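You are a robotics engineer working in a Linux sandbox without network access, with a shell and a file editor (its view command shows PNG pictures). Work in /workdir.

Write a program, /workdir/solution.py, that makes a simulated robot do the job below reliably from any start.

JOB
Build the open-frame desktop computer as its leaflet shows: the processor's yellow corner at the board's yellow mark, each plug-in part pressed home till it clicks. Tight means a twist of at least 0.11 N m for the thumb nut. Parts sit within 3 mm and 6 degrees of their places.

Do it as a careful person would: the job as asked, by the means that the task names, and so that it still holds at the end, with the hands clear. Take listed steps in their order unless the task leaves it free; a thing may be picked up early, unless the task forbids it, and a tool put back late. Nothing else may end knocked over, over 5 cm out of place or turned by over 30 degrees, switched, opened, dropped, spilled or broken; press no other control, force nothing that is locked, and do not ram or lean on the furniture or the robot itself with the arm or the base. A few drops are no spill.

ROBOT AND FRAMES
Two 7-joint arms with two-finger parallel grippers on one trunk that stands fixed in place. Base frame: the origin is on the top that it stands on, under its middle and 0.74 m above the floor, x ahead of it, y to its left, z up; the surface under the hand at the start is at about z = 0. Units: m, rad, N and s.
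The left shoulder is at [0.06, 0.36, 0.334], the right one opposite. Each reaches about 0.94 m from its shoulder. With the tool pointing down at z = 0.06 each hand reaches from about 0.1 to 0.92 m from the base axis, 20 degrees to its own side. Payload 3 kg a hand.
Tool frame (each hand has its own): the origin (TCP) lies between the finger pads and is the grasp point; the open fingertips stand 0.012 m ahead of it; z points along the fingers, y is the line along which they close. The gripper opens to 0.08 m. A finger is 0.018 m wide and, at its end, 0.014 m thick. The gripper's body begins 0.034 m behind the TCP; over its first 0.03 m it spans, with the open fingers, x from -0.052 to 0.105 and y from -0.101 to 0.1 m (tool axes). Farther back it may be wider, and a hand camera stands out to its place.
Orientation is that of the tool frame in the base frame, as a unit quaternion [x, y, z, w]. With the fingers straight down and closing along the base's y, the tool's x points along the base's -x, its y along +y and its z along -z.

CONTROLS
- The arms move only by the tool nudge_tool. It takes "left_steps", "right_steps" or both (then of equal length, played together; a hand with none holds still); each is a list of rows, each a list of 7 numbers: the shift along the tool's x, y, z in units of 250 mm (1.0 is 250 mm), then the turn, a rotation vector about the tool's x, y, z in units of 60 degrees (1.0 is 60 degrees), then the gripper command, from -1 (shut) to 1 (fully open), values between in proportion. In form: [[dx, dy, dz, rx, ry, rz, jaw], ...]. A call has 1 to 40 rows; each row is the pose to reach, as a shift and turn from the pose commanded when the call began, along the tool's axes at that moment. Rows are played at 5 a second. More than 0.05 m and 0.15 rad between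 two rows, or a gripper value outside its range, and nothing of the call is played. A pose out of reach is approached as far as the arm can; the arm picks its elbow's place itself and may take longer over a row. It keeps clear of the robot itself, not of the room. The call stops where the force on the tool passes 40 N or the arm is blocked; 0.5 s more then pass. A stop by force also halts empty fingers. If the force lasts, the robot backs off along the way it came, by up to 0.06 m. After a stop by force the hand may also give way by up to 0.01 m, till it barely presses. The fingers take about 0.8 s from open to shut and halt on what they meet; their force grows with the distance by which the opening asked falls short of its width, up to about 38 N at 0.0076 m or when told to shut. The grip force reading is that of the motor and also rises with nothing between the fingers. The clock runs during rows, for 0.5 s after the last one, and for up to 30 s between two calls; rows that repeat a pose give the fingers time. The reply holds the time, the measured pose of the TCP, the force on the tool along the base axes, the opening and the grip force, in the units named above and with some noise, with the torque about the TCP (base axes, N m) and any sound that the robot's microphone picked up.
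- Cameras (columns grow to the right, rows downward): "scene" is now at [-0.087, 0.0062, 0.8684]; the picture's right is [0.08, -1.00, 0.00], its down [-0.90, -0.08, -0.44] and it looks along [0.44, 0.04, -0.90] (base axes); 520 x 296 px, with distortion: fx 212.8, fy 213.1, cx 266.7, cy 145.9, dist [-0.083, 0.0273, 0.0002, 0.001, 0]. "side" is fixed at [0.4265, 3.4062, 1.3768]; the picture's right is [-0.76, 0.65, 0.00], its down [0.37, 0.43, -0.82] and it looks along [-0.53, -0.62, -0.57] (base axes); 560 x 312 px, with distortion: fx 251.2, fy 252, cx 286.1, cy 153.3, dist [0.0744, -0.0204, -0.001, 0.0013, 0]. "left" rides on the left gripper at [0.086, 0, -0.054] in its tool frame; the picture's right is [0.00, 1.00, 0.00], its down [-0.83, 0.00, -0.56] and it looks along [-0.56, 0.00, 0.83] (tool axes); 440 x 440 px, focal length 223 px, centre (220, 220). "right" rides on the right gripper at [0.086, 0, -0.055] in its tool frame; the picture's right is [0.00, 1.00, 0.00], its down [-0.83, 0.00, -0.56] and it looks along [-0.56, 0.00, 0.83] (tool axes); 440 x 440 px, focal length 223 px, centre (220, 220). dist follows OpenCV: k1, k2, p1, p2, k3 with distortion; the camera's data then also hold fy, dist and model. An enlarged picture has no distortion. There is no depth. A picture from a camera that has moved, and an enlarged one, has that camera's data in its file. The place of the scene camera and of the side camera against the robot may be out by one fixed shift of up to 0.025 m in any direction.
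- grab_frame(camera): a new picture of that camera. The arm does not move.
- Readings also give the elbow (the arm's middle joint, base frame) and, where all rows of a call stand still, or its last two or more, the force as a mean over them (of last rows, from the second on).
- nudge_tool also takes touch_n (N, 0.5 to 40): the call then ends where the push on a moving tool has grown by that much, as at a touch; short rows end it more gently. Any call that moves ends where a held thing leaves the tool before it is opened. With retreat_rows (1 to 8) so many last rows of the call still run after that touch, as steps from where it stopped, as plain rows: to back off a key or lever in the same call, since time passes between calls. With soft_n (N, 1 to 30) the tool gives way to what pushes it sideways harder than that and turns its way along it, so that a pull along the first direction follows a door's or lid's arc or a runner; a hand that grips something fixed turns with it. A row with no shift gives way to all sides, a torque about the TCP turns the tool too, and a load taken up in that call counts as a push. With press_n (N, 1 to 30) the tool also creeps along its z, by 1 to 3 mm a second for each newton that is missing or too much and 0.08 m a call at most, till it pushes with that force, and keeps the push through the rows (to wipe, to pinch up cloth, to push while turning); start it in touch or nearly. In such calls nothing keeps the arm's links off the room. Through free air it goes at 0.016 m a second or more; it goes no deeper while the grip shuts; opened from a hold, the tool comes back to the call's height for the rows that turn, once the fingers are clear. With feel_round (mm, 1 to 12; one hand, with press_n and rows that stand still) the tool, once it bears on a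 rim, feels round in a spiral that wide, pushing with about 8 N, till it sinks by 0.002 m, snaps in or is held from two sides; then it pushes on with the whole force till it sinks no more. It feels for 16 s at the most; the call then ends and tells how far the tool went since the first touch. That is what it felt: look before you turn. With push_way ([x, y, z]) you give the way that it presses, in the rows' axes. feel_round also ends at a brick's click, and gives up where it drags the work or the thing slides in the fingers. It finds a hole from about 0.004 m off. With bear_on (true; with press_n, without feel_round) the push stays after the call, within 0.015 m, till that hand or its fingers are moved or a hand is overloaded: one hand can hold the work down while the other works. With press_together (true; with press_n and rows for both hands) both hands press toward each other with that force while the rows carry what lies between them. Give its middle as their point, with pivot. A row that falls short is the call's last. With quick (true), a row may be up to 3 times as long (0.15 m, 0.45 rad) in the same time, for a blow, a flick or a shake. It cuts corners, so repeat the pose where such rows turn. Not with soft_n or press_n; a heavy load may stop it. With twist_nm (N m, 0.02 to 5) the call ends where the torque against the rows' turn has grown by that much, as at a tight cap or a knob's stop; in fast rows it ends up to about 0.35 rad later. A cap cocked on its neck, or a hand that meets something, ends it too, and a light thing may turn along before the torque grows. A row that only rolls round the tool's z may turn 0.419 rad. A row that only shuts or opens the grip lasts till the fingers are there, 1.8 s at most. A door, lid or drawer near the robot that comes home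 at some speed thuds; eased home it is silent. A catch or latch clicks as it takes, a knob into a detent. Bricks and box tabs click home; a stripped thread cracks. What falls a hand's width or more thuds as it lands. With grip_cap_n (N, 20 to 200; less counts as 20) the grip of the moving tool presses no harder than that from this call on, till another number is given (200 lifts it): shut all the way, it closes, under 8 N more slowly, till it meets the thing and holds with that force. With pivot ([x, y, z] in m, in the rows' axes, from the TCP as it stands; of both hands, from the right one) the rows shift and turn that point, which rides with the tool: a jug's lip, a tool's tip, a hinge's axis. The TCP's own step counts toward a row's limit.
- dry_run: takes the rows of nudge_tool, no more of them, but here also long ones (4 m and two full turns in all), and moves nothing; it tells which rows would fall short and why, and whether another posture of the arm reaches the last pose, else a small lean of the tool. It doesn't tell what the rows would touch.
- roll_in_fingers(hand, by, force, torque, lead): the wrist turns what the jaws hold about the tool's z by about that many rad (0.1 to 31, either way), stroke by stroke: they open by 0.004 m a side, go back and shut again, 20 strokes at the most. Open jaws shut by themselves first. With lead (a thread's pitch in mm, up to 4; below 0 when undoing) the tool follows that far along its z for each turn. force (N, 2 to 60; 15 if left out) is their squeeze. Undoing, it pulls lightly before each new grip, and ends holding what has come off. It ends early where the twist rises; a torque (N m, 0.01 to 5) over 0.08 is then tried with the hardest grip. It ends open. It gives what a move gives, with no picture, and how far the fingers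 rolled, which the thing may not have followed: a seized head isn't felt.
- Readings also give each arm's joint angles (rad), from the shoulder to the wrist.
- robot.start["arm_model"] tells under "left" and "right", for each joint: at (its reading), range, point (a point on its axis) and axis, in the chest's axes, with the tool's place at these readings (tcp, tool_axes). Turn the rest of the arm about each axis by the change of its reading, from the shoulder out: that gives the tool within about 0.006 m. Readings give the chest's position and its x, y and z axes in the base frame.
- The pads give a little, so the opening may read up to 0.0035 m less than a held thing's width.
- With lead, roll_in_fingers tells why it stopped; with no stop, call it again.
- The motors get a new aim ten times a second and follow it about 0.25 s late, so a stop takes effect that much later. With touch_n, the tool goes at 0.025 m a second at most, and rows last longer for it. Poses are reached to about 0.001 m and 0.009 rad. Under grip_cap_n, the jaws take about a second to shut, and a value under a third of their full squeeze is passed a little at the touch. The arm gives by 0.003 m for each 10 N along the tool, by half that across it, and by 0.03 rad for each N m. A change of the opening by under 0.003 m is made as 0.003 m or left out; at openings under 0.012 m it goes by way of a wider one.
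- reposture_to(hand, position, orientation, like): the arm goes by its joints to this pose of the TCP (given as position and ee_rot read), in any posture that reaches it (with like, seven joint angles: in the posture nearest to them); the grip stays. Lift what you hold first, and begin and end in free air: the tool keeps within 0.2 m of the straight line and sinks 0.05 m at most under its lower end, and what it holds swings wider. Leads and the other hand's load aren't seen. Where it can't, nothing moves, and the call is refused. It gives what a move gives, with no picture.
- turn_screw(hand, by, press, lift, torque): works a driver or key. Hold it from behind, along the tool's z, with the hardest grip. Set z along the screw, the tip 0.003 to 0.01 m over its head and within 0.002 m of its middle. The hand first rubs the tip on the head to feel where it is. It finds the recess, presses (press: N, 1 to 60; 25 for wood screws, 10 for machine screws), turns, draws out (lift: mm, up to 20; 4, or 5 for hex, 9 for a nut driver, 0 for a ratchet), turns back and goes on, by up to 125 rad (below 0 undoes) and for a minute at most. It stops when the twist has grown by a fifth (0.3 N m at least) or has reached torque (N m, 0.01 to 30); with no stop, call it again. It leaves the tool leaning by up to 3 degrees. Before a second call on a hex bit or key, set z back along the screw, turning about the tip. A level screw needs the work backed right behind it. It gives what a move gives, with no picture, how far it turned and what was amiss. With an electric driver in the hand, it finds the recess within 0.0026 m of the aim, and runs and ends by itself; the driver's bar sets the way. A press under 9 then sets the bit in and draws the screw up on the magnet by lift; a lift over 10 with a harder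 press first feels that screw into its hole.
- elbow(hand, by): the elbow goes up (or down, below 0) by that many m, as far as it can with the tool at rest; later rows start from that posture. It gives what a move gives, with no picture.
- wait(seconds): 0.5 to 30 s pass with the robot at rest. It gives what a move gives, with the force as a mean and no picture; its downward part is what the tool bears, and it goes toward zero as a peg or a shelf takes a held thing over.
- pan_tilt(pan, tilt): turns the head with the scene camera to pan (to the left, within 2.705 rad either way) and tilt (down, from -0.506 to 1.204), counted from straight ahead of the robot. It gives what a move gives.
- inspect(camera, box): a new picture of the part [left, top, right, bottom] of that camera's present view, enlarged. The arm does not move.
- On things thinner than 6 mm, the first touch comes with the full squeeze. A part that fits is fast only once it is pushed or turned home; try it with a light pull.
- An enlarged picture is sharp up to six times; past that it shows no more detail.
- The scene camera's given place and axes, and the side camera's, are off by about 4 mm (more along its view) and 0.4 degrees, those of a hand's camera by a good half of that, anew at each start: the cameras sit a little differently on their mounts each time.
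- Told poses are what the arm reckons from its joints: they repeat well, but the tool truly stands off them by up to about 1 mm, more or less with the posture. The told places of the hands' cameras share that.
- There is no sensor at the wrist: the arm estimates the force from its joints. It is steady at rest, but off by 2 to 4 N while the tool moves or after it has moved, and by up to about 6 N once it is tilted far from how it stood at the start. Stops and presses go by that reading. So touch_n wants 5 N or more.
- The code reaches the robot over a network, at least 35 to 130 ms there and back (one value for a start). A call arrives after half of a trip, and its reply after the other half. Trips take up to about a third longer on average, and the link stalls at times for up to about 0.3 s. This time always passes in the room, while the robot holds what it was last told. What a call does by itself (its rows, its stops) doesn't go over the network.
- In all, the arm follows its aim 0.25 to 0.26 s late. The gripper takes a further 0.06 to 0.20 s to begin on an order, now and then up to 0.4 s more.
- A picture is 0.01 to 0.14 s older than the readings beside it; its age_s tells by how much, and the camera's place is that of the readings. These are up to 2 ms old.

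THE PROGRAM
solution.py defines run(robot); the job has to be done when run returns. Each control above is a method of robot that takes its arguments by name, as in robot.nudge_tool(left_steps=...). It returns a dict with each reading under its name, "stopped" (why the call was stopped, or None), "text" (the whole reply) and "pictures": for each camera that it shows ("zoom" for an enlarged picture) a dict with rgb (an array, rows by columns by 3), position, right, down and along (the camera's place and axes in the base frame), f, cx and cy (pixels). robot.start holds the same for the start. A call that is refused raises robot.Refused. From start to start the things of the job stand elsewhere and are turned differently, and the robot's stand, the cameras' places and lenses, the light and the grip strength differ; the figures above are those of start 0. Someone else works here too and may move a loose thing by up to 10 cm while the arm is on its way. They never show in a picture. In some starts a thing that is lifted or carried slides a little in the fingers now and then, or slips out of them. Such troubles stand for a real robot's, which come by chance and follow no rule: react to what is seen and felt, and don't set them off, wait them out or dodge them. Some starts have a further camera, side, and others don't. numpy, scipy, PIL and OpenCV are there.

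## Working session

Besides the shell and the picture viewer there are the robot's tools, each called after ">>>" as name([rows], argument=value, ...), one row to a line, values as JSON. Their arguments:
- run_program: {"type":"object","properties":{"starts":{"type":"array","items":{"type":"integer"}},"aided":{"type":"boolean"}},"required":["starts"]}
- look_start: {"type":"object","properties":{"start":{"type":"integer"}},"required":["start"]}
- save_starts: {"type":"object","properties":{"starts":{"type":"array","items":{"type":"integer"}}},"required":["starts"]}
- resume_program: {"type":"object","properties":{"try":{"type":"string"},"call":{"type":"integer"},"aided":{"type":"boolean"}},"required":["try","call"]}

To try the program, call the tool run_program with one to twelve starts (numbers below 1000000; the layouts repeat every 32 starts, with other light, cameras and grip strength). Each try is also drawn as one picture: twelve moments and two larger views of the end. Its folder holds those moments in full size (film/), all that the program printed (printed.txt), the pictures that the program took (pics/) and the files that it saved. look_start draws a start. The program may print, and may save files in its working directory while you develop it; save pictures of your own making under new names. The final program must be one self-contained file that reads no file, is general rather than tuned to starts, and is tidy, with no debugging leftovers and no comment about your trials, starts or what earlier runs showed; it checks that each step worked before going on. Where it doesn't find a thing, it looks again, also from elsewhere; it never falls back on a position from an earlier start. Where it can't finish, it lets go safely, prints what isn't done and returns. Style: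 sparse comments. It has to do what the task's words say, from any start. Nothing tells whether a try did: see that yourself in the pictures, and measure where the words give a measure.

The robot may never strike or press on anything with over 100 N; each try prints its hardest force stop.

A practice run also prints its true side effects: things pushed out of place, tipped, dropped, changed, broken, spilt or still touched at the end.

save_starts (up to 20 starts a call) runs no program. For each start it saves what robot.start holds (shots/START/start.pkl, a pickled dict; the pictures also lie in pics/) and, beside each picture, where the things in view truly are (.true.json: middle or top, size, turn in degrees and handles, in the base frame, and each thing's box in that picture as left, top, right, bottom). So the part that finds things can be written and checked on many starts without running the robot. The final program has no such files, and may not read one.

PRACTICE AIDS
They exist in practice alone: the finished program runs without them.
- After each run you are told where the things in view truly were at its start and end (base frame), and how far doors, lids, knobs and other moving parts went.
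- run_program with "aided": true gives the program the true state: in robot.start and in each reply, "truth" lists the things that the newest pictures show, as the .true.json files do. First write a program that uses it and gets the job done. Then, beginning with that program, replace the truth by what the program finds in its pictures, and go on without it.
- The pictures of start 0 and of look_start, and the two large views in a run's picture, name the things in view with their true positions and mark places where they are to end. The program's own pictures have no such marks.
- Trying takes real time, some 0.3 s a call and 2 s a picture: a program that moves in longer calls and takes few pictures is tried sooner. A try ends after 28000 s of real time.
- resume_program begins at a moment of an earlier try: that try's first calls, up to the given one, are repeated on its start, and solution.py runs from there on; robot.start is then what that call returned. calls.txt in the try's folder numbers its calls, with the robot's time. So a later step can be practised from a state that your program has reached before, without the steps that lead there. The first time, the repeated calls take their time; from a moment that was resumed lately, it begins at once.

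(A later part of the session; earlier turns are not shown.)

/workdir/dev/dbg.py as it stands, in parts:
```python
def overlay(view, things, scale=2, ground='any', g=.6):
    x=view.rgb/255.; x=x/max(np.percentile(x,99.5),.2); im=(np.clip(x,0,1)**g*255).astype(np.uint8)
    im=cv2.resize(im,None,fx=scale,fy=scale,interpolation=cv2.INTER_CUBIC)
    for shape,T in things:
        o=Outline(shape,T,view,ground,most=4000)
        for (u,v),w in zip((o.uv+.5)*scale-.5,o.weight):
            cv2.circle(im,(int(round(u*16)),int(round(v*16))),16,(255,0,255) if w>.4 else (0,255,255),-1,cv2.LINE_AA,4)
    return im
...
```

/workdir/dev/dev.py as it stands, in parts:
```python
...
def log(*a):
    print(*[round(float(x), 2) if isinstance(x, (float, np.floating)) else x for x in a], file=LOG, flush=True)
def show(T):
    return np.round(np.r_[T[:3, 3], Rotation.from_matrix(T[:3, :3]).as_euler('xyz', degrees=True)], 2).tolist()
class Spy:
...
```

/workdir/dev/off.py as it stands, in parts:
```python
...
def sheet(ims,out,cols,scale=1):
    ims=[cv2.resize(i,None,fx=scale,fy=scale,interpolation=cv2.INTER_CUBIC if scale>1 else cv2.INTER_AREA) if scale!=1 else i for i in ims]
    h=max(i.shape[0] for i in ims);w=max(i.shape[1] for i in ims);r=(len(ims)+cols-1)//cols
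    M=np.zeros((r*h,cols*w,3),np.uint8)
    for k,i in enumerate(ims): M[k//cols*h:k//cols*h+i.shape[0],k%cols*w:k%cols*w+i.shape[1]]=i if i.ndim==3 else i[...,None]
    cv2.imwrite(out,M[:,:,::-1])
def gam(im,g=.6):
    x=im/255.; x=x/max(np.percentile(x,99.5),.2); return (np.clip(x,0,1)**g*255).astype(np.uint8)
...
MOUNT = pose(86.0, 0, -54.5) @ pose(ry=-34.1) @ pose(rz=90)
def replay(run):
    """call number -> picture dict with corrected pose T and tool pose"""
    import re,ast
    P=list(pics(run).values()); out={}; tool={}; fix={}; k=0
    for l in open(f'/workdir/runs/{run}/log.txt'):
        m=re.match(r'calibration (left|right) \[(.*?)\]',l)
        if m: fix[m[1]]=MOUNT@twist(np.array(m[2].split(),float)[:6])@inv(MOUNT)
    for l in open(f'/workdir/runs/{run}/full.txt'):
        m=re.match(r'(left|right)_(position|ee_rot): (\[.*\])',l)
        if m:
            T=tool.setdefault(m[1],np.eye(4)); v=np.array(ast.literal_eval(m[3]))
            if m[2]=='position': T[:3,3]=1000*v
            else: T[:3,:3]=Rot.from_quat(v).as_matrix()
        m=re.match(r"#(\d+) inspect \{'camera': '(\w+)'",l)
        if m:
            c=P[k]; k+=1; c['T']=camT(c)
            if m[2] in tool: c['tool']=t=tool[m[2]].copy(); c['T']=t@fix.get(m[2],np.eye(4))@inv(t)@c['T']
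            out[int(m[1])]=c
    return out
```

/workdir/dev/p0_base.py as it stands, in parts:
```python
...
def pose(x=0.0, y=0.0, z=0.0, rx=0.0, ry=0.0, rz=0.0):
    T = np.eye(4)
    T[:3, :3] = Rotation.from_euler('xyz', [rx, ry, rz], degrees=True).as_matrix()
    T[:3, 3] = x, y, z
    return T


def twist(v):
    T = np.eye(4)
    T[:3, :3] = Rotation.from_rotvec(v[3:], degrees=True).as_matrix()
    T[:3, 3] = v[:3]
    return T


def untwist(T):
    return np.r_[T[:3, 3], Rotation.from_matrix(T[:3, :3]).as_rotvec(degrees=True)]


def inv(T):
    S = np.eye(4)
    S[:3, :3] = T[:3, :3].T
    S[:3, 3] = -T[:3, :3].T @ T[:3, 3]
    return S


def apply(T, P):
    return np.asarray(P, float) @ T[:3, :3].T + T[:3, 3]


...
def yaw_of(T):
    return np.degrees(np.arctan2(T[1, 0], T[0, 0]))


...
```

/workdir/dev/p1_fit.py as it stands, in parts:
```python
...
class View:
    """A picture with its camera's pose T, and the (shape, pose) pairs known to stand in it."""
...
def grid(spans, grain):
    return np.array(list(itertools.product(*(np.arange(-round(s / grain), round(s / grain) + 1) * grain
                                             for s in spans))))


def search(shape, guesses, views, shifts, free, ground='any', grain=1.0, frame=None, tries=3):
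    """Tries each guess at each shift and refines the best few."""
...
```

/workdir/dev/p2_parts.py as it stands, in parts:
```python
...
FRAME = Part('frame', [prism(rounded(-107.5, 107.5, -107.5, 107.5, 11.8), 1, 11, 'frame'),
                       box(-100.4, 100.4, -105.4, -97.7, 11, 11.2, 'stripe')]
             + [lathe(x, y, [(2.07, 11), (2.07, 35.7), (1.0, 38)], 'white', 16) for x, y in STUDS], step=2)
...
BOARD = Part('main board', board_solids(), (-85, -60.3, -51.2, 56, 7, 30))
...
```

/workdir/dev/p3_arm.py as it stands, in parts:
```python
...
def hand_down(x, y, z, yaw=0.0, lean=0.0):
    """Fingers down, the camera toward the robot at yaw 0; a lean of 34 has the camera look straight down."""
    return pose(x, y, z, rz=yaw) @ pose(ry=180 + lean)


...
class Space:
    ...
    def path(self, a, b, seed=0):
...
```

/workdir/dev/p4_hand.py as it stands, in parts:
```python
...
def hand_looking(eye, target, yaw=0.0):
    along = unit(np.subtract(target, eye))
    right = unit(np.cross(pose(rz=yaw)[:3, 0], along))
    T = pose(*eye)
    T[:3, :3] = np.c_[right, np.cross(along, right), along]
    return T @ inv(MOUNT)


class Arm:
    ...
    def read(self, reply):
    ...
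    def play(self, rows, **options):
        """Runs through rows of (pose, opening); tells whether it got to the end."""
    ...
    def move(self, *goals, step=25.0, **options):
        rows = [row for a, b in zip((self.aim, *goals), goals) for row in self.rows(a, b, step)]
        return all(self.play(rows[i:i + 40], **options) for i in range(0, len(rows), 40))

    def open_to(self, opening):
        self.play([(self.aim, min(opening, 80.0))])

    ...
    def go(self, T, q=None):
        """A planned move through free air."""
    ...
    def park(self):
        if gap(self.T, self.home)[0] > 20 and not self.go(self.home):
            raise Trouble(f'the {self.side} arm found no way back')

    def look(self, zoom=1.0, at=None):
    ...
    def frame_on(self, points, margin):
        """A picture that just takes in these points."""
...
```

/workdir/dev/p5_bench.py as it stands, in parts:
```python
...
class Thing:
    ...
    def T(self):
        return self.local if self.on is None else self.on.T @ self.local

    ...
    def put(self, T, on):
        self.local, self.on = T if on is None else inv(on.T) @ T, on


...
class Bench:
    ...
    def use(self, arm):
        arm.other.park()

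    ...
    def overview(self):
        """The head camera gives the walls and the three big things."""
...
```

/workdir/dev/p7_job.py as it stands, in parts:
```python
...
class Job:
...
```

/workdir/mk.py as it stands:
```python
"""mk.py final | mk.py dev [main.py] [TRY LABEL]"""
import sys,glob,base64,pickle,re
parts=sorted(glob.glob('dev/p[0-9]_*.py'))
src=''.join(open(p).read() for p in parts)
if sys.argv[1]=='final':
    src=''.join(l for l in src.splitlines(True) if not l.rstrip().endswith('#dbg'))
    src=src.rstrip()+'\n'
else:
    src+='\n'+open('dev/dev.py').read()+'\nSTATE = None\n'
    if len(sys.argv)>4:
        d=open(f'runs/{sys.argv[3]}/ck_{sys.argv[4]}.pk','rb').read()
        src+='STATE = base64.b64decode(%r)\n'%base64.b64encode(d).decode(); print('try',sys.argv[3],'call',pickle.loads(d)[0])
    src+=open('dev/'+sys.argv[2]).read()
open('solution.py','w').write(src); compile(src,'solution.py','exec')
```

>>> run_program(starts=[0,1,3], aided=true)

```text
start 0: the program ran to its end; ended at 65 s after 51 calls; force stops 0; side effects: none; picture: runs/014_start0/film.png
truly, at the start (base frame, m): open computer frame middle [0.363, 0.08, 0.019], turned -91.0 degrees; main board middle [0.346, 0.33, 0.036], turned -92.0 degrees; brass spacer middle [0.515, 0.217, 0.007], turned 65.0 degrees; brass spacer middle [0.544, 0.466, 0.007], turned 140.0 degrees; processor middle [0.53, 0.299, 0.002], turned 92.0 degrees; thumb nut middle [0.395, 0.43, 0.005], turned 117.0 degrees; thumb nut middle [0.587, 0.47, 0.005], turned 130.0 degrees; memory module middle [0.396, -0.092, 0.026], turned -90.0 degrees; memory module middle [0.396, -0.13, 0.026], turned -90.0 degrees; graphics card middle [0.158, -0.147, 0.01], turned 89.0 degrees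; power module middle [0.421, -0.175, 0.029], turned -90.0 degrees; power button module middle [0.282, -0.291, 0.016], turned -79.0 degrees; drive module middle [0.516, -0.189, 0.007], turned -74.0 degrees; heat sink middle [0.541, 0.085, 0.02], turned -90.0 degrees; cooling fan middle [0.534, -0.063, 0.007], turned -91.0 degrees; computer leaflet middle [0.683, 0.09, 0.133], turned -90.0 degrees
truly, at the end (base frame, m): open computer frame middle [0.363, 0.08, 0.019], turned -91.0 degrees; main board middle [0.346, 0.33, 0.036], turned -92.0 degrees; brass spacer middle [0.515, 0.217, 0.007], turned 65.0 degrees; brass spacer middle [0.187, 0.148, 0.007], turned 103.0 degrees; brass spacer middle [0.544, 0.466, 0.007], turned 140.0 degrees; brass spacer middle [0.187, 0.211, 0.007], turned -172.0 degrees; processor middle [0.53, 0.299, 0.002], turned 92.0 degrees; thumb nut middle [0.395, 0.43, 0.005], turned 117.0 degrees; thumb nut middle [0.587, 0.47, 0.005], turned 130.0 degrees; thumb nut middle [0.331, 0.22, 0.005], turned -1.0 degrees; memory module middle [0.396, -0.092, 0.026], turned -90.0 degrees; memory module middle [0.396, -0.13, 0.026], turned -90.0 degrees; graphics card middle [0.158, -0.147, 0.01], turned 89.0 degrees; power module middle [0.421, -0.175, 0.029], turned -90.0 degrees; drive module middle [0.516, -0.189, 0.007], turned -74.0 degrees; heat sink middle [0.541, 0.085, 0.02], turned -90.0 degrees

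start 1: the program ran to its end; ended at 71 s after 53 calls; force stops 0; side effects: none; picture: runs/014_start1/film.png
truly, at the start (base frame, m): open computer frame middle [0.353, -0.061, 0.019], turned -88.0 degrees; main board middle [0.33, 0.17, 0.036], turned -90.0 degrees; brass spacer middle [0.449, 0.104, 0.007], turned 180.0 degrees; brass spacer middle [0.591, 0.228, 0.007], turned 123.0 degrees; brass spacer middle [0.512, 0.227, 0.007], turned -122.0 degrees; processor middle [0.509, 0.148, 0.002], turned 168.0 degrees; memory module middle [0.365, -0.293, 0.026], turned -87.0 degrees; memory module middle [0.367, -0.331, 0.026], turned -87.0 degrees; graphics card middle [0.452, -0.553, 0.014], turned -33.0 degrees; wireless card middle [0.413, -0.463, 0.025], turned -87.0 degrees; boot stick middle [0.365, -0.466, 0.03], turned -87.0 degrees; power module middle [0.394, -0.374, 0.029], turned -87.0 degrees; power button module middle [0.23, -0.214, 0.008], turned 60.0 degrees; drive module middle [0.556, -0.32, 0.007], turned -73.0 degrees; heat sink middle [0.53, -0.076, 0.02], turned -86.0 degrees; cooling fan middle [0.528, -0.212, 0.007], turned -80.0 degrees
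truly, at the end (base frame, m): open computer frame middle [0.353, -0.061, 0.019], turned -88.0 degrees; main board middle [0.33, 0.17, 0.036], turned -90.0 degrees; brass spacer middle [0.449, 0.104, 0.007], turned 180.0 degrees; brass spacer middle [0.591, 0.228, 0.007], turned 123.0 degrees; brass spacer middle [0.512, 0.227, 0.007], turned -122.0 degrees; processor middle [0.509, 0.148, 0.002], turned 168.0 degrees; thumb nut middle [0.18, 0.009, 0.005], turned 60.0 degrees; memory module middle [0.365, -0.293, 0.026], turned -87.0 degrees; memory module middle [0.367, -0.331, 0.026], turned -87.0 degrees; graphics card middle [0.452, -0.553, 0.014], turned -33.0 degrees; boot stick middle [0.365, -0.466, 0.03], turned -87.0 degrees; power module middle [0.394, -0.374, 0.029], turned -87.0 degrees; power button module middle [0.23, -0.214, 0.008], turned 60.0 degrees; drive module middle [0.556, -0.32, 0.007], turned -73.0 degrees; heat sink middle [0.53, -0.076, 0.02], turned -86.0 degrees; cooling fan middle [0.528, -0.212, 0.007], turned -80.0 degrees

start 3: the program ran to its end; ended at 68 s after 51 calls; force stops 0; side effects: none; picture: runs/014_start3/film.png
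truly, at the start (base frame, m): open computer frame middle [0.298, 0.05, 0.019], turned -87.0 degrees; main board middle [0.3, 0.276, 0.036], turned -91.0 degrees; brass spacer middle [0.445, 0.435, 0.007], turned 63.0 degrees; processor middle [0.438, 0.289, 0.002], turned -105.0 degrees; thumb nut middle [0.572, 0.31, 0.005], turned 175.0 degrees; thumb nut middle [0.543, 0.356, 0.005], turned 123.0 degrees; memory module middle [0.34, -0.183, 0.026], turned -88.0 degrees; memory module middle [0.342, -0.221, 0.026], turned -88.0 degrees; graphics card middle [0.028, -0.186, 0.01], turned 154.0 degrees; power module middle [0.369, -0.264, 0.029], turned -88.0 degrees; drive module middle [0.482, -0.18, 0.007], turned -110.0 degrees; heat sink middle [0.475, 0.041, 0.02], turned -88.0 degrees; cooling fan middle [0.481, -0.078, 0.007], turned -104.0 degrees; computer leaflet middle [0.633, 0.04, 0.133], turned -90.0 degrees; processor block middle [0.481, 0.12, 0.007], turned -90.0 degrees; card holder middle [0.309, -0.272, 0.01], turned -88.0 degrees
truly, at the end (base frame, m): open computer frame middle [0.298, 0.05, 0.019], turned -87.0 degrees; main board middle [0.3, 0.276, 0.036], turned -91.0 degrees; brass spacer middle [0.445, 0.435, 0.007], turned 63.0 degrees; processor middle [0.438, 0.289, 0.002], turned -105.0 degrees; thumb nut middle [0.572, 0.31, 0.005], turned 175.0 degrees; thumb nut middle [0.543, 0.356, 0.005], turned 123.0 degrees; thumb nut middle [0.048, 0.25, 0.005], turned -158.0 degrees; memory module middle [0.34, -0.183, 0.026], turned -88.0 degrees; memory module middle [0.342, -0.221, 0.026], turned -88.0 degrees; graphics card middle [0.028, -0.186, 0.01], turned 154.0 degrees; power module middle [0.369, -0.264, 0.029], turned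 -88.0 degrees; power button module middle [0.12, 0.015, 0.008], turned -16.0 degrees; drive module middle [0.482, -0.18, 0.007], turned -110.0 degrees; heat sink middle [0.475, 0.041, 0.02], turned -88.0 degrees; cooling fan middle [0.481, -0.078, 0.007], turned -104.0 degrees; processor block middle [0.481, 0.12, 0.007], turned -90.0 degrees
```

```bash
cd /workdir; for s in 0 1 3; do grep -v '^#.*TOUCH' runs/014_start$s/log.txt | grep -v '^overview\|pan_tilt' | cut -c1-220; done
```

```text
calibration left [ 0.51  2.4  -3.16] 0.92
calibration left [ 0.35  2.25 -2.84] 0.9
calibration right [-1.32 -1.05  1.77] 0.82
calibration right [-1.03 -0.8   1.78] 0.9
{'name': 'open computer frame', 'centre': [0.363, 0.08, 0.019], 'size': [0.215, 0.215, 0.038], 'yaw': -91.0, 'tilt': 0, 'foot_top_z': [0.0, 0.038]}
fit left -70 0.87 [-0.7  -4.47 -1.13] [0.12, -0.06, -91.19]
fit left 0 0.72 [-0.25 -1.23  0.14] [-0.1, -0.02, -91.05]
fit left 70 0.72 [-0.35  1.97 -1.27] [-0.37, 0.12, -91.11]
touch left 0 13.6
touch left 30 13.6
fit right -70 0.76 [-0.52 -0.42  1.35] [-0.46, 0.28, -91.89]
fit right 0 0.71 [ 0.37 -0.88 -0.8 ] [-0.16, -0.04, -91.59]
fit right 70 0.63 [ 0.58 -0.2  -0.65] [-0.18, -0.31, -91.6]
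touch right 0 13.2
touch right 30 13.1
calibration left [ 2.    1.   -4.74] 0.89
calibration left [ 2.04  0.9  -4.35] 0.82
calibration right [-0.53 -1.15  0.25] 0.88
calibration right [-0.31 -1.2   0.64] 0.83
{'name': 'open computer frame', 'centre': [0.353, -0.061, 0.019], 'size': [0.215, 0.215, 0.038], 'yaw': -88.0, 'tilt': 0, 'foot_top_z': [0.0, 0.038]}
fit left -70 0.87 [ 0.93 -2.68 -1.02] [-0.17, 0.1, -87.46]
fit left 0 0.74 [ 1.47  0.17 -0.78] [-0.14, -0.13, -87.47]
fit left 70 0.73 [-0.09  2.31 -1.13] [-0.26, 0.24, -87.32]
touch left 0 13.5
touch left 30 13.5
fit right -70 0.8 [-0.28 -0.66  0.41] [-0.18, 0.4, -87.45]
fit right 0 0.72 [ 0.56  0.25 -0.62] [0.01, 0.02, -87.33]
fit right 70 0.69 [-0.79  1.33  1.07] [-0.23, -0.15, -87.32]
touch right 0 13.2
touch right 30 13.3
calibration left [ 2.35  1.1  -4.81] 0.8
calibration left [ 2.16  1.3  -5.06] 0.73
calibration right [ 0.49 -1.05  0.88] 0.77
calibration right [ 0.42 -1.2   1.07] 0.81
{'name': 'open computer frame', 'centre': [0.298, 0.05, 0.019], 'size': [0.215, 0.215, 0.038], 'yaw': -87.0, 'tilt': 0, 'foot_top_z': [0.0, 0.038]}
fit left -70 0.83 [-1.18 -1.58 -1.94] [-0.1, 0.31, -86.47]
fit left 0 0.69 [-0.41  0.22 -0.87] [-0.11, -0.17, -86.59]
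fit left 70 0.71 [-0.28  1.88 -0.85] [-0.36, 0.2, -86.46]
touch left 0 12.6
touch left 30 12.8
fit right -70 0.76 [ 0.07 -0.25  0.51] [-0.34, 0.28, -86.64]
fit right 0 0.7 [ 0.82  0.19 -0.69] [0.19, -0.12, -86.56]
fit right 70 0.6 [-0.4   1.06  1.19] [-0.02, -0.14, -86.62]
touch right 0 13.2
touch right 30 13.2
```

```bash
cd /workdir; grep TOUCH runs/014_start0/log.txt | cut -c1-250; grep -n -B1 -A22 "touch_n" runs/014_start0/full.txt | head -32 | cut -c1-300; grep -A12 "reposture_to" runs/014_start0/full.txt | grep "^left_joint\|^right_joint" | sed -n '13,34p'
```

```text
#25 nudge_tool {'touch_n': 6} z 24.6 F [1.0, 0.2, 0.8] M [-0.11, 0.06, 0.16] w 0.0 stopped in row 6 (left hand): TOUCH (on line)
#29 nudge_tool {'touch_n': 6} z 24.6 F [0.6, -0.7, 0.9] M [-0.05, -0.08, 0.17] w 30.0 stopped in row 7 (left hand): TOUCH (on line)
#46 nudge_tool {'touch_n': 6} z 24.2 F [0.6, 0.5, 0.7] M [-0.17, 0.01, 0.08] w 0.0 stopped in row 6 (right hand): TOUCH (on line)
#50 nudge_tool {'touch_n': 6} z 24.1 F [0.0, -0.7, 0.1] M [0.01, -0.1, 0.1] w 30.0 stopped in row 7 (right hand): TOUCH (on line)
343-head pan, tilt: [0.0, 1.051]
344:#25 nudge_tool {'left_steps': ([0.0, 0.0, 0.06, 0.0, 0.0, 0.0, -1.0], 10), 'touch_n': 6} 
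345-t: 29.4
346-left_position: [0.3632, 0.0796, 0.0246]
347-left_ee_rot: [0.0, 1.0, 0.0, 0.0]
348-left_contact_force: [1.0, 0.2, 0.8]
349-left_moment: [-0.11, 0.06, 0.16]
350-left_grip_width: 0.0
351-left_finger_force: 29.6
352-left_joint angles: [0.757, 0.363, -0.007, 2.639, 0.021, 0.14, 0.731]
353-left_elbow: [0.1981, 0.23, 0.6]
354-right_position: [0.2599, -0.3598, 0.4801]
355-right_ee_rot: [0.0, 0.995, 0.0, 0.105]
356-right_contact_force: [0.7, 0.6, -0.2]
357-right_moment: [-0.22, -0.06, -0.07]
358-right_grip_width: 0.05
359-right_finger_force: 0.0
360-right_joint angles: [0.002, -1.309, 0.002, 2.646, 0.0, 1.593, 0.002]
361-right_elbow: [-0.224, -0.3602, 0.4958]
362-left joints allow a turn about the tool's z of: [5.236, -2.094]
363-chest position: [0.0, 0.0, 0.3341]
364-chest axes: [[1.0, 0.0, 0.0], [0.0, 1.0, 0.0], [0.0, 0.0, 1.0]]
365-head pan, tilt: [0.0, 1.051]
366-stopped in row 6 (left hand): the force on the tool changed by as much as was asked; the commanded pose now lies on the row's line, as far along as the tool got
--
434-head pan, tilt: [0.0, 1.051]
435:#29 nudge_tool {'left_steps': ([0.0, 0.0, 0.06, 0.0, 0.0, 0.0, -0.25], 10), 'touch_n': 6} 
436-t: 34.6
437-left_position: [0.3627, 0.0801, 0.0246]
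438-left_ee_rot: [0.0, 1.0, -0.001, 0.001]
439-left_contact_force: [0.6, -0.7, 0.9]
440-left_moment: [-0.05, -0.08, 0.17]
left_joint angles: [-0.002, -1.14, 0.0, 2.541, 0.0, 1.742, -0.002]
left_joint angles: [-0.002, -1.14, 0.0, 2.541, 0.0, 1.742, -0.002]
left_joint angles: [-0.002, -1.14, 0.0, 2.541, 0.0, 1.742, -0.002]
left_joint angles: [-0.002, -1.138, 0.0, 2.541, 0.0, 1.742, -0.002]
left_joint angles: [-0.002, -1.138, 0.0, 2.541, 0.0, 1.742, -0.002]
left_joint angles: [0.0, -1.138, 0.0, 2.541, 0.0, 1.742, -0.002]
left_joint angles: [-0.002, -1.138, 0.0, 2.541, 0.0, 1.742, -0.002]
left_joint angles: [-0.002, -1.138, 0.0, 2.541, 0.0, 1.742, -0.002]
```

```bash
cd /workdir; cat > t6.py <<'E'
import sys; sys.path.insert(0,'dev')
from off import *
import re
s=int(sys.argv[1]); run=f'014_start{s}'
R=replay(run); L=open(f'runs/{run}/log.txt').read()
sh={k:np.mean([np.array(m.split(),float) for m in re.findall(r'calibration %s \[(.*?)\]'%k,L)],0) for k in('left','right')}
T0={0:pose(363,80,0,rz=-91.3),1:pose(353,-61,0,rz=-87.5),3:pose(298,50,0,rz=-86.6)}[s]
ims=[]
for i,(n,c) in enumerate(list(R.items())[-6:]):
    side='left' if i<3 else 'right'; t=c['tool']; v=View(c,t@pose(*-sh[side])@inv(t)@c['T'])
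    fit=search(FRAME.shape,[T0],[v],grid((6,6,3),1.5),(3,3,3,.3,.3,2),'table',1.5,pose(*t[:2,3],11))
    print(side,show(t),round(fit.score,2),apply(fit.T@inv(T0),(*t[:2,3],11))-(*t[:2,3],11))
    ims.append(overlay(v,[(FRAME.shape,fit.T)],1.0))
sheet(ims,'v/a.png',3)
E
python3 t6.py 0; grep -A9 "^#[0-9]* reposture_to" runs/014_start0/full.txt | grep "left_joint a" | sed -n '3,8p'
```

```text
left_joint angles: [0.0, -1.307, -0.003, 2.648, 0.002, 1.592, -0.003]
left_joint angles: [0.0, -1.307, -0.003, 2.648, 0.002, 1.592, -0.003]
left_joint angles: [0.0, -1.307, -0.003, 2.648, 0.0, 1.592, -0.003]
left_joint angles: [0.368, -0.459, 0.009, 2.484, 0.002, 1.012, -0.234]
left_joint angles: [0.756, 0.386, 0.003, 2.321, 0.0, 0.435, -0.463]
left_joint angles: [0.768, 0.386, -0.009, 2.323, 0.003, 0.431, 0.759]Traceback (most recent call last):
  File "/workdir/t6.py", line 5, in <module>
    R=replay(run); L=open(f'runs/{run}/log.txt').read()
  File "/workdir/dev/off.py", line 119, in replay
    if m: fix[m[1]]=MOUNT@twist(np.array(m[2].split(),float)[:6])@inv(MOUNT)
                          ~~~~~^^^^^^^^^^^^^^^^^^^^^^^^^^^^^^^^^^
  File "<string>", line 30, in twist
  File "scipy/spatial/transform/_rotation.pyx", line 1280, in scipy.spatial.transform._rotation.Rotation.from_rotvec
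ValueError: Expected `rot_vec` to have shape (3,) or (N, 3), got (0,)
```

View /workdir/v/a.png

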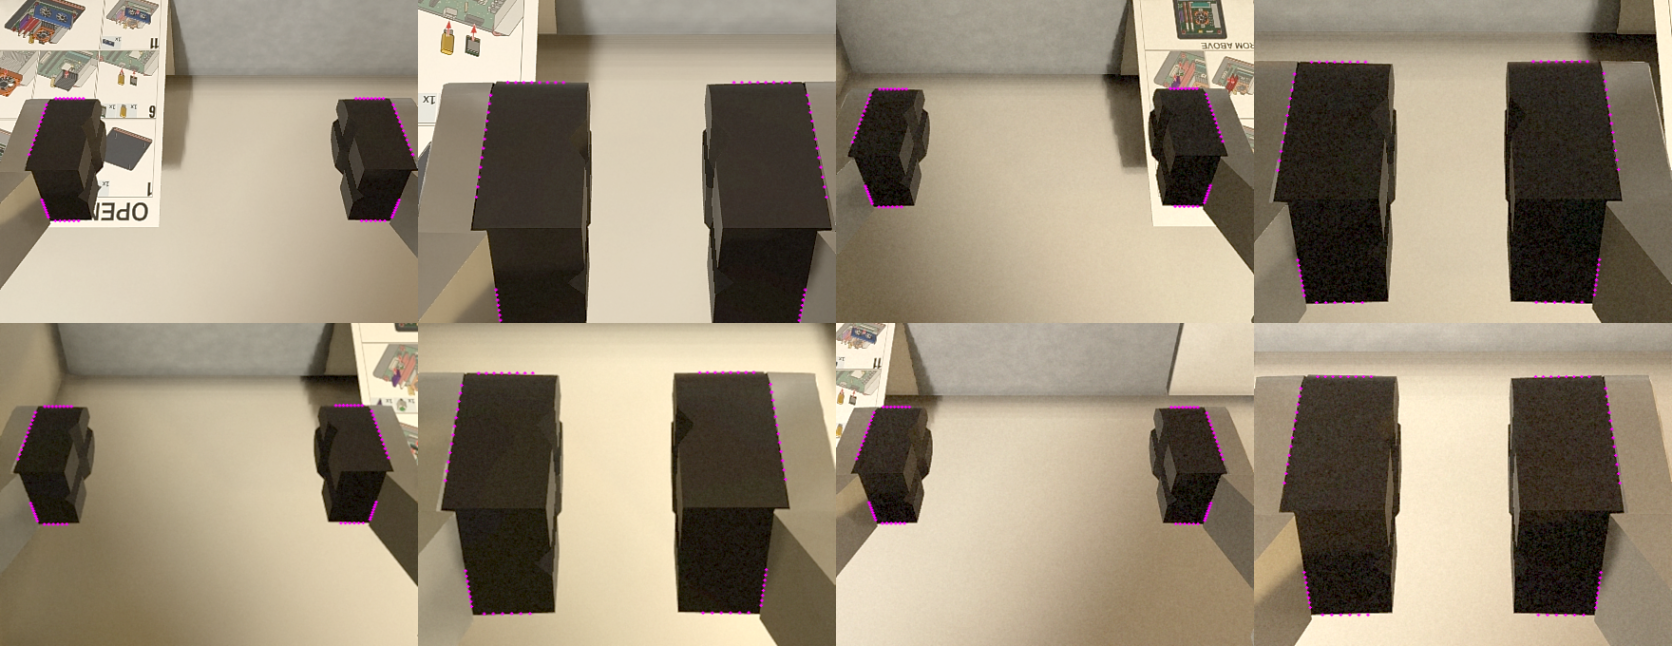

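```bash
cd /workdir; python3 - <<'E'
s=open('dev/off.py').read()
s=s.replace("""        if m: fix[m[1]]=MOUNT@twist(np.array(m[2].split(),float)[:6])@inv(MOUNT)
""","""        if m and use_fix: fix[m[1]]=pose(*-np.array(m[2].split(),float))
""").replace("def replay(run):","def replay(run,use_fix=False):")
open('dev/off.py','w').write(s)
E
python3 t6.py 0
```

```text
left [436.9, 2.2, 75.0, -179.84, -0.03, 109.95] 0.87 [-0.554 -4.321 -1.131]
left [436.9, 2.4, 74.8, -180.0, 0.11, -179.89] 0.72 [ 0.12  -0.9    0.118]
left [437.5, 2.7, 75.0, 179.93, -0.09, -109.95] 0.68 [-0.098  2.208 -1.262]
right [285.4, 5.7, 74.9, 179.91, -0.07, 109.95] 0.75 [-1.282  0.402  1.327]
right [284.9, 5.7, 74.8, -179.89, 0.11, -179.77] 0.66 [ 0.013 -0.526 -0.827]
right [285.1, 5.6, 74.4, 180.0, 0.0, -110.11] 0.52 [ 0.196  0.237 -0.648]
```

View /workdir/v/a.png

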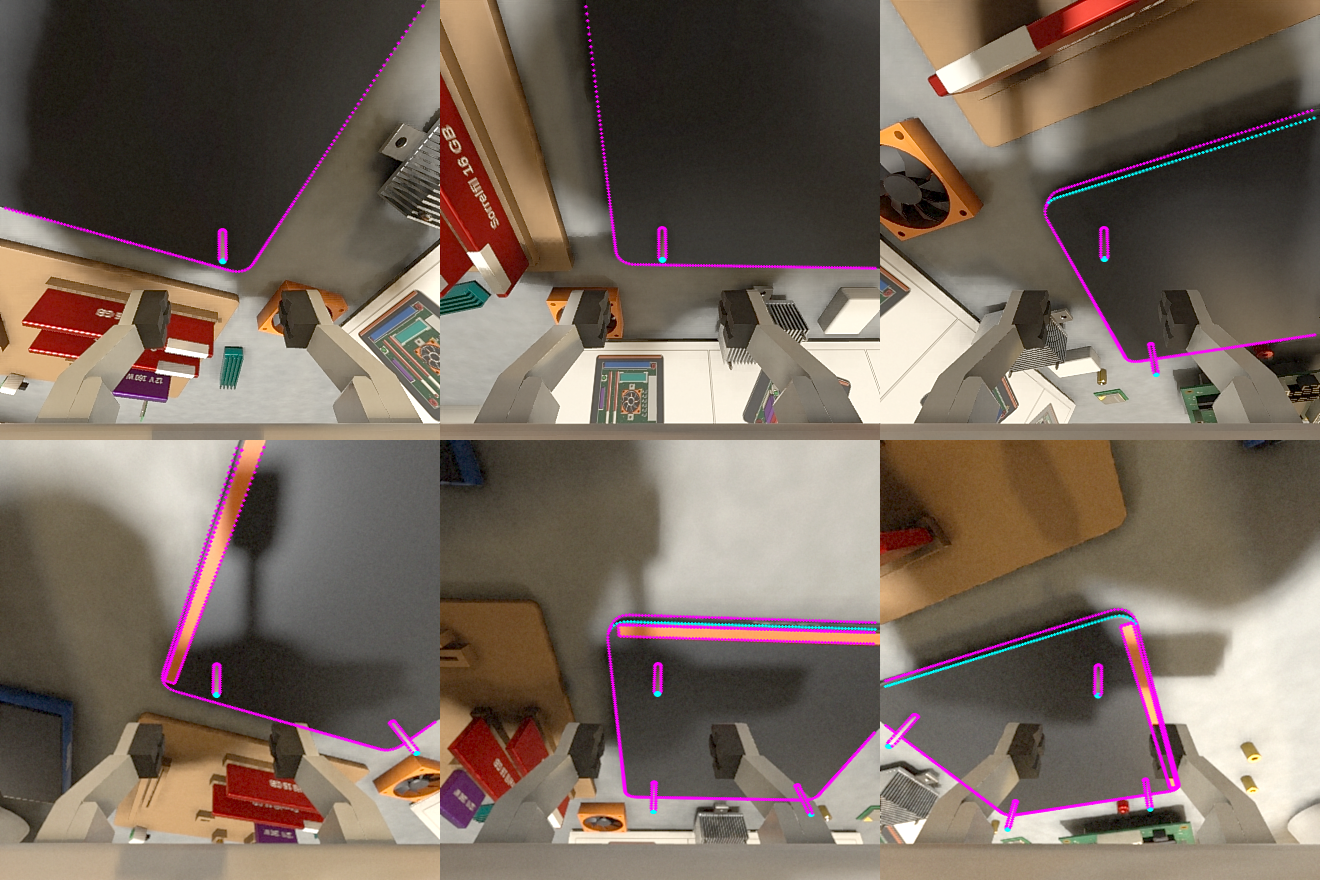

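```bash
cd /workdir; cat > dev/m2.py <<'E'
def run(robot):
    robot=Spy(robot)
    try:
        job=Job(robot); b=job.bench
        b.overview()
        for t,n in (b.frame,'frame'),(b.board,'board'):
            tr=[x for x in robot.start['truth'] if n in x['name']][0]
            t.put(pose(1000*tr['centre'][0],1000*tr['centre'][1],t.T[2,3],rz=yaw_of(t.T)),None)
        log('B',show(b.board.T))
        for A in b.arms:
            b.use(A); c=b.board.T[:3,3]
            for yaw,lean,z in ((-80,0,85),(0,0,85),(80,0,85),(0,25,100),(0,0,160)):
                if A.go(hand_down(c[0]+10,c[1],z,yaw,lean)): A.frame_on(b.board.points,0); log('shot',A.side,robot.n)
        L,R=b.arms; c=b.frame.T[:3,3]; R.park()
        L.open_to(30); L.go(hand_down(c[0],c[1],75,90)); L.move(hand_down(c[0],c[1],28,90))
        L.play([(L.aim,30)]*8,press_n=5,bear_on=True); log('pressed',L.T[2,3],L.force)
        for d,z in (260,110),(300,150),(340,220):
            if R.go(hand_looking((c[0],c[1]-d,z),(c[0],c[1],-30),90)): R.look(6,(c[0],c[1],20)); log('side',robot.n); break
        L.look(1); L.move(hand_down(c[0],c[1],75,90))
    except Exception: log(traceback.format_exc()); print('EXC')
E
python3 mk.py dev m2.py
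```

```text
(no output)
```

>>> run_program(starts=[1,2,5], aided=true)

```text
start 1: the program ran to its end; ended at 80 s after 59 calls; force stops 0; side effects: none; picture: runs/015_start1/film.png
truly, at the start (base frame, m): open computer frame middle [0.353, -0.061, 0.019], turned -88.0 degrees; main board middle [0.33, 0.17, 0.036], turned -90.0 degrees; brass spacer middle [0.449, 0.104, 0.007], turned 180.0 degrees; brass spacer middle [0.591, 0.228, 0.007], turned 123.0 degrees; brass spacer middle [0.512, 0.227, 0.007], turned -122.0 degrees; processor middle [0.509, 0.148, 0.002], turned 168.0 degrees; memory module middle [0.365, -0.293, 0.026], turned -87.0 degrees; memory module middle [0.367, -0.331, 0.026], turned -87.0 degrees; graphics card middle [0.452, -0.553, 0.014], turned -33.0 degrees; wireless card middle [0.413, -0.463, 0.025], turned -87.0 degrees; boot stick middle [0.365, -0.466, 0.03], turned -87.0 degrees; power module middle [0.394, -0.374, 0.029], turned -87.0 degrees; power button module middle [0.23, -0.214, 0.008], turned 60.0 degrees; drive module middle [0.556, -0.32, 0.007], turned -73.0 degrees; heat sink middle [0.53, -0.076, 0.02], turned -86.0 degrees; cooling fan middle [0.528, -0.212, 0.007], turned -80.0 degrees
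truly, at the end (base frame, m): open computer frame middle [0.353, -0.061, 0.019], turned -88.0 degrees; main board middle [0.33, 0.17, 0.036], turned -90.0 degrees; brass spacer middle [0.449, 0.104, 0.007], turned 180.0 degrees; brass spacer middle [0.591, 0.228, 0.007], turned 123.0 degrees; brass spacer middle [0.512, 0.227, 0.007], turned -122.0 degrees; processor middle [0.509, 0.148, 0.002], turned 168.0 degrees; thumb nut middle [0.18, 0.009, 0.005], turned 60.0 degrees; memory module middle [0.365, -0.293, 0.026], turned -87.0 degrees; memory module middle [0.367, -0.331, 0.026], turned -87.0 degrees; graphics card middle [0.452, -0.553, 0.014], turned -33.0 degrees; boot stick middle [0.365, -0.466, 0.03], turned -87.0 degrees; power button module middle [0.23, -0.214, 0.008], turned 60.0 degrees; heat sink middle [0.53, -0.076, 0.02], turned -86.0 degrees; cooling fan middle [0.528, -0.212, 0.007], turned -80.0 degrees; card holder middle [0.335, -0.383, 0.01], turned -87.0 degrees; processor block middle [0.531, 0.02, 0.007], turned -90.0 degrees

start 2: the program ran to its end; ended at 76 s after 55 calls; force stops 1, the hardest at 40 N; side effects: none; picture: runs/015_start2/film.png
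truly, at the start (base frame, m): open computer frame middle [0.271, -0.052, 0.019], turned 86.0 degrees; main board middle [0.34, 0.173, 0.036], turned -92.0 degrees; brass spacer middle [0.41, 0.055, 0.007], turned -166.0 degrees; brass spacer middle [0.477, 0.009, 0.007], turned -150.0 degrees; processor middle [0.484, 0.128, 0.002], turned 162.0 degrees; thumb nut middle [0.412, -0.15, 0.005], turned 2.0 degrees; thumb nut middle [0.546, 0.249, 0.005], turned -82.0 degrees; memory module middle [0.41, -0.272, 0.026], turned -95.0 degrees; memory module middle [0.407, -0.31, 0.026], turned -95.0 degrees; graphics card middle [0.289, -0.475, 0.017], turned 29.0 degrees; wireless card middle [0.432, -0.448, 0.025], turned -95.0 degrees; boot stick middle [0.384, -0.444, 0.03], turned -95.0 degrees; power module middle [0.427, -0.357, 0.029], turned -95.0 degrees; power button module middle [0.138, -0.233, 0.008], turned 141.0 degrees; drive module middle [0.533, -0.275, 0.007], turned -107.0 degrees; heat sink middle [0.497, -0.149, 0.02], turned 111.0 degrees
truly, at the end (base frame, m): open computer frame middle [0.271, -0.052, 0.019], turned 86.0 degrees; main board middle [0.34, 0.173, 0.036], turned -92.0 degrees; brass spacer middle [0.41, 0.055, 0.007], turned -166.0 degrees; brass spacer middle [0.477, 0.009, 0.007], turned -150.0 degrees; processor middle [0.484, 0.128, 0.002], turned 162.0 degrees; thumb nut middle [0.127, 0.001, 0.005], turned 33.0 degrees; thumb nut middle [0.412, -0.15, 0.005], turned 2.0 degrees; thumb nut middle [0.546, 0.249, 0.005], turned -82.0 degrees; memory module middle [0.41, -0.272, 0.026], turned -95.0 degrees; graphics card middle [0.289, -0.475, 0.017], turned 29.0 degrees; power button module middle [0.138, -0.233,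 0.008], turned 141.0 degrees; drive module middle [0.533, -0.275, 0.007], turned -107.0 degrees; heat sink middle [0.497, -0.149, 0.02], turned 111.0 degrees; cooling fan middle [0.638, -0.376, 0.007], turned 110.0 degrees; card holder middle [0.367, -0.357, 0.01], turned -95.0 degrees; board rest middle [0.34, 0.173, 0.01], turned -94.0 degrees

start 5: the program ran to its end; ended at 84 s after 60 calls; force stops 0; side effects: none; picture: runs/015_start5/film.png
truly, at the start (base frame, m): open computer frame middle [0.362, 0.026, 0.019], turned -94.0 degrees; main board middle [0.325, 0.314, 0.036], turned -93.0 degrees; brass spacer middle [0.623, 0.323, 0.007], turned -44.0 degrees; brass spacer middle [0.543, 0.256, 0.007], turned -21.0 degrees; brass spacer middle [0.455, 0.283, 0.007], turned -69.0 degrees; processor middle [0.538, 0.169, 0.002], turned 146.0 degrees; thumb nut middle [0.445, 0.365, 0.005], turned -167.0 degrees; thumb nut middle [0.483, 0.209, 0.005], turned 173.0 degrees; memory module middle [0.402, -0.191, 0.026], turned -89.0 degrees; memory module middle [0.403, -0.229, 0.026], turned -89.0 degrees; graphics card middle [0.079, -0.17, 0.01], turned 82.0 degrees; wireless card middle [0.444, -0.363, 0.025], turned -89.0 degrees; boot stick middle [0.395, -0.364, 0.03], turned -89.0 degrees; power module middle [0.429, -0.273, 0.029], turned -89.0 degrees; power button module middle [0.183, 0.01, 0.008], turned -115.0 degrees; drive module middle [0.622, -0.239, 0.007], turned -112.0 degrees
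truly, at the end (base frame, m): open computer frame middle [0.362, 0.026, 0.019], turned -94.0 degrees; main board middle [0.325, 0.314, 0.036], turned -93.0 degrees; brass spacer middle [0.623, 0.323, 0.007], turned -44.0 degrees; brass spacer middle [0.543, 0.256, 0.007], turned -21.0 degrees; brass spacer middle [0.21, 0.139, 0.007], turned -100.0 degrees; brass spacer middle [0.455, 0.283, 0.007], turned -69.0 degrees; processor middle [0.538, 0.169, 0.002], turned 146.0 degrees; thumb nut middle [0.445, 0.365, 0.005], turned -167.0 degrees; thumb nut middle [0.483, 0.209, 0.005], turned 173.0 degrees; memory module middle [0.402, -0.191, 0.026], turned -89.0 degrees; graphics card middle [0.079, -0.17, 0.01], turned 82.0 degrees; boot stick middle [0.395, -0.364, 0.03], turned -89.0 degrees; power button module middle [0.183, 0.01, 0.008], turned -115.0 degrees; heat sink middle [0.537, 0.04, 0.02], turned -90.0 degrees; cooling fan middle [0.527, -0.109, 0.007], turned -84.0 degrees; card holder middle [0.369, -0.279, 0.01], turned -89.0 degrees
```

```bash
cd /workdir; for s in 1 2 5; do grep -v '^overview\|pan_tilt\|^shot' runs/015_start$s/log.txt | cut -c1-260; done
cat > t6.py <<'E'
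import sys; sys.path.insert(0,'dev')
from off import *
import re
ims=[]
for s in (1,2,5):
    run=f'015_start{s}'; R=replay(run); L=open(f'runs/{run}/log.txt').read()
    B=eval(re.search(r'^B (.*)',L,re.M)[1]); T0=pose(*B)
    for side in 'left','right':
        sh=np.mean([np.array(m.split(),float) for m in re.findall(r'calibration %s \[(.*?)\]'%side,L)],0)
        shots=[]
        for n in re.findall(r'shot %s (\d+)'%side,L):
            c=R[int(n)]; t=c['tool']; v=View(c,t@pose(*-sh)@inv(t)@c['T'])
            fit=search(BOARD.shape,[T0],[v],grid((6,6,3),1.5),(5,5,5,1,1,2),'any',1.5,T0); shots.append((t,inv(t)@fit.T))
            print('  ',round(fit.score,2),fit.T[:3,3]-T0[:3,3],show(fit.T)[3:])
        def errors(v):
            fix,truth=twist(v[:6]),T0@twist(v[6:])
            return np.r_[v/(3,3,3,.3,.3,.3,5,5,.4,.05,.05,2),np.ravel([untwist(inv(truth)@tool@fix@seen)/np.array([.3,.3,.4,.3,.3,.15]) for tool,seen in shots])]
        if len(shots)>2: print(s,side,'residual fix in tool frame',least_squares(errors,np.zeros(12),loss='soft_l1').x)
    m=re.search(r'side (\d+)',L)
    if m: ims+=[gam(R[int(m[1])]['rgb']),gam(R[int(m[1])+1]['rgb'])]
sheet(ims,'v/a.png',4,.9)
E
python3 t6.py
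```

```text
calibration left [ 2.    1.   -4.74] 0.89
calibration left [ 2.13  0.95 -4.48] 0.88
calibration right [-0.35 -1.05  0.43] 0.91
calibration right [-0.43 -1.3   0.55] 0.88
B [330.0, 170.0, 23.0, 0.0, 0.0, -92.28]
#54 nudge_tool {'press_n': 5, 'bear_on': True} z 24.6 F [0.1, 3.2, 3.7] M [-0.15, -0.05, 0.03] w 29.9 
pressed 24.6 [0.1 3.2 3.7]
side 57
calibration left [-2.56 -2.3   1.47] 0.85
calibration left [-2.4  -2.35  1.4 ] 0.9
calibration right [-0.61 -1.2  -1.68] 0.87
calibration right [-0.28 -1.5  -1.64] 0.87
B [340.0, 173.0, 23.0, 0.0, 0.0, -91.91]
#49 nudge_tool {'press_n': 5, 'bear_on': True} z 24.2 F [1.2, 0.4, 0.8] M [-0.01, 0.11, 0.07] w 29.9 stops so far: 1, the hardest at 40 N | stopped in row 4 (left hand): the force on the tool passed its limit at 40 N (the readings are from after the stop); the
pressed 24.2 [1.2 0.4 0.8]
#50 reposture_to {} z 369.5 F [0.5, 1.3, 0.5] M [-0.22, -0.07, 0.04] w 49.9 stops so far: 1, the hardest at 40 N
#51 reposture_to {} z 179.8 F [2.5, 0.7, 0.3] M [-0.13, 0.24, 0.0] w 49.9 stops so far: 1, the hardest at 40 N
#52 reposture_to {} z 101.8 F [0.3, 0.6, 0.8] M [-0.15, 0.24, 0.1] w 49.9 stops so far: 1, the hardest at 40 N
side 53
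#55 nudge_tool {} z 74.3 F [0.6, 0.3, 0.6] M [0.08, 0.01, 0.22] w 29.9 stops so far: 1, the hardest at 40 N
calibration left [-0.7  -1.7   1.22] 0.88
calibration left [-0.51 -1.65  1.47] 0.86
calibration right [-4.29 -0.15  6.51] 0.8
calibration right [-3.9  -0.2   6.48] 0.87
B [325.0, 314.0, 23.0, 0.0, 0.0, -94.06]
#55 nudge_tool {'press_n': 5, 'bear_on': True} z 24.5 F [0.4, 1.6, 6.4] M [-0.23, -0.01, 0.12] w 30.0 
pressed 24.5 [0.4 1.6 6.4]
side 58
   0.46 [ 0.361 -1.572 -0.565] [-0.11, -0.83, -91.53]
   0.46 [ 0.4   -0.439  0.292] [0.36, -0.46, -91.51]
   0.44 [-0.354 -0.418  0.302] [0.3, -0.29, -91.29]
   0.43 [ 0.327 -0.244 -0.023] [0.53, -0.56, -91.02]
   0.43 [ 0.589 -0.526 -0.111] [0.47, 0.01, -91.44]
1 left residual fix in tool frame [ 0.189 -0.753  0.005 -0.23   0.287 -0.021  0.911 -0.127  0.054  0.013 -0.022  0.9  ]
   0.42 [-0.6   -2.025 -0.41 ] [-0.03, 0.31, -90.9]
   0.41 [ 0.427 -0.747 -0.143] [0.18, -0.61, -91.68]
   0.37 [-0.532  1.246 -1.169] [0.48, 0.21, -92.33]
   0.33 [ 0.461 -0.037  0.916] [-0.71, -0.25, -91.65]
   0.43 [ 0.292 -0.616 -0.706] [0.08, -0.92, -91.44]
1 right residual fix in tool frame [ 1.557 -0.281 -0.31  -0.268 -0.049  0.155  0.351 -0.906 -0.082  0.01  -0.004  0.483]
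   0.54 [-0.504 -0.326  0.347] [0.25, -0.59, -91.63]
   0.5 [ 0.264 -0.138  1.177] [0.16, -0.65, -91.84]
   0.46 [-0.142  1.396  0.114] [-0.04, -0.16, -91.77]
   0.46 [ 0.432 -0.184  0.584] [-0.22, -0.61, -91.79]
   0.51 [ 0.482 -0.52   0.719] [-0.17, 0.2, -91.73]
2 left residual fix in tool frame [ 0.758  0.229  0.558 -0.13   0.033 -0.108 -0.304 -0.479  0.087 -0.004 -0.02   0.251]
   0.47 [-0.274 -0.815 -0.022] [0.02, -0.55, -92.1]
   0.47 [ 0.396 -0.651  0.356] [-0.04, 0.88, -91.83]
   0.51 [ 0.217  0.049 -0.541] [0.13, 0.31, -92.07]
   0.44 [ 0.481 -1.133 -0.095] [-0.07, -0.03, -91.97]
   0.48 [ 0.929 -0.31  -0.265] [-0.07, 0.02, -92.04]
2 right residual fix in tool frame [ 0.315  0.345 -0.045  0.064  0.164 -0.19   0.402 -0.014 -0.013 -0.012  0.003  0.091]
   0.53 [ 0.359 -0.324 -0.011] [-0.02, 0.25, -93.36]
   0.53 [ 0.41   0.096 -0.069] [0.03, -0.29, -93.44]
   0.54 [-0.324 -0.017  0.1  ] [-0.09, 0.49, -93.55]
   0.43 [0.328 0.213 0.063] [0.08, -0.24, -93.48]
5 left residual fix in tool frame [ 0.156 -0.405  0.06  -0.042  0.05  -0.003  0.212  0.078 -0.014 -0.003  0.003  0.595]
   0.5 [-0.525 -0.85   0.232] [-0.08, -0.42, -93.39]
   0.47 [ 1.045  0.057 -0.562] [0.04, -0.57, -93.56]
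   0.51 [ 0.15   0.827 -0.036] [0.06, 0.81, -93.57]
   0.39 [ 0.764 -0.043 -1.712] [0.28, 0.58, -93.46]
   0.5 [ 1.168 -0.332 -0.417] [0.06, -0.49, -93.44]
5 right residual fix in tool frame [ 0.804  0.111 -0.243 -0.141  0.224  0.152 -0.156 -0.225 -0.07  -0.009 -0.002  0.412]
```

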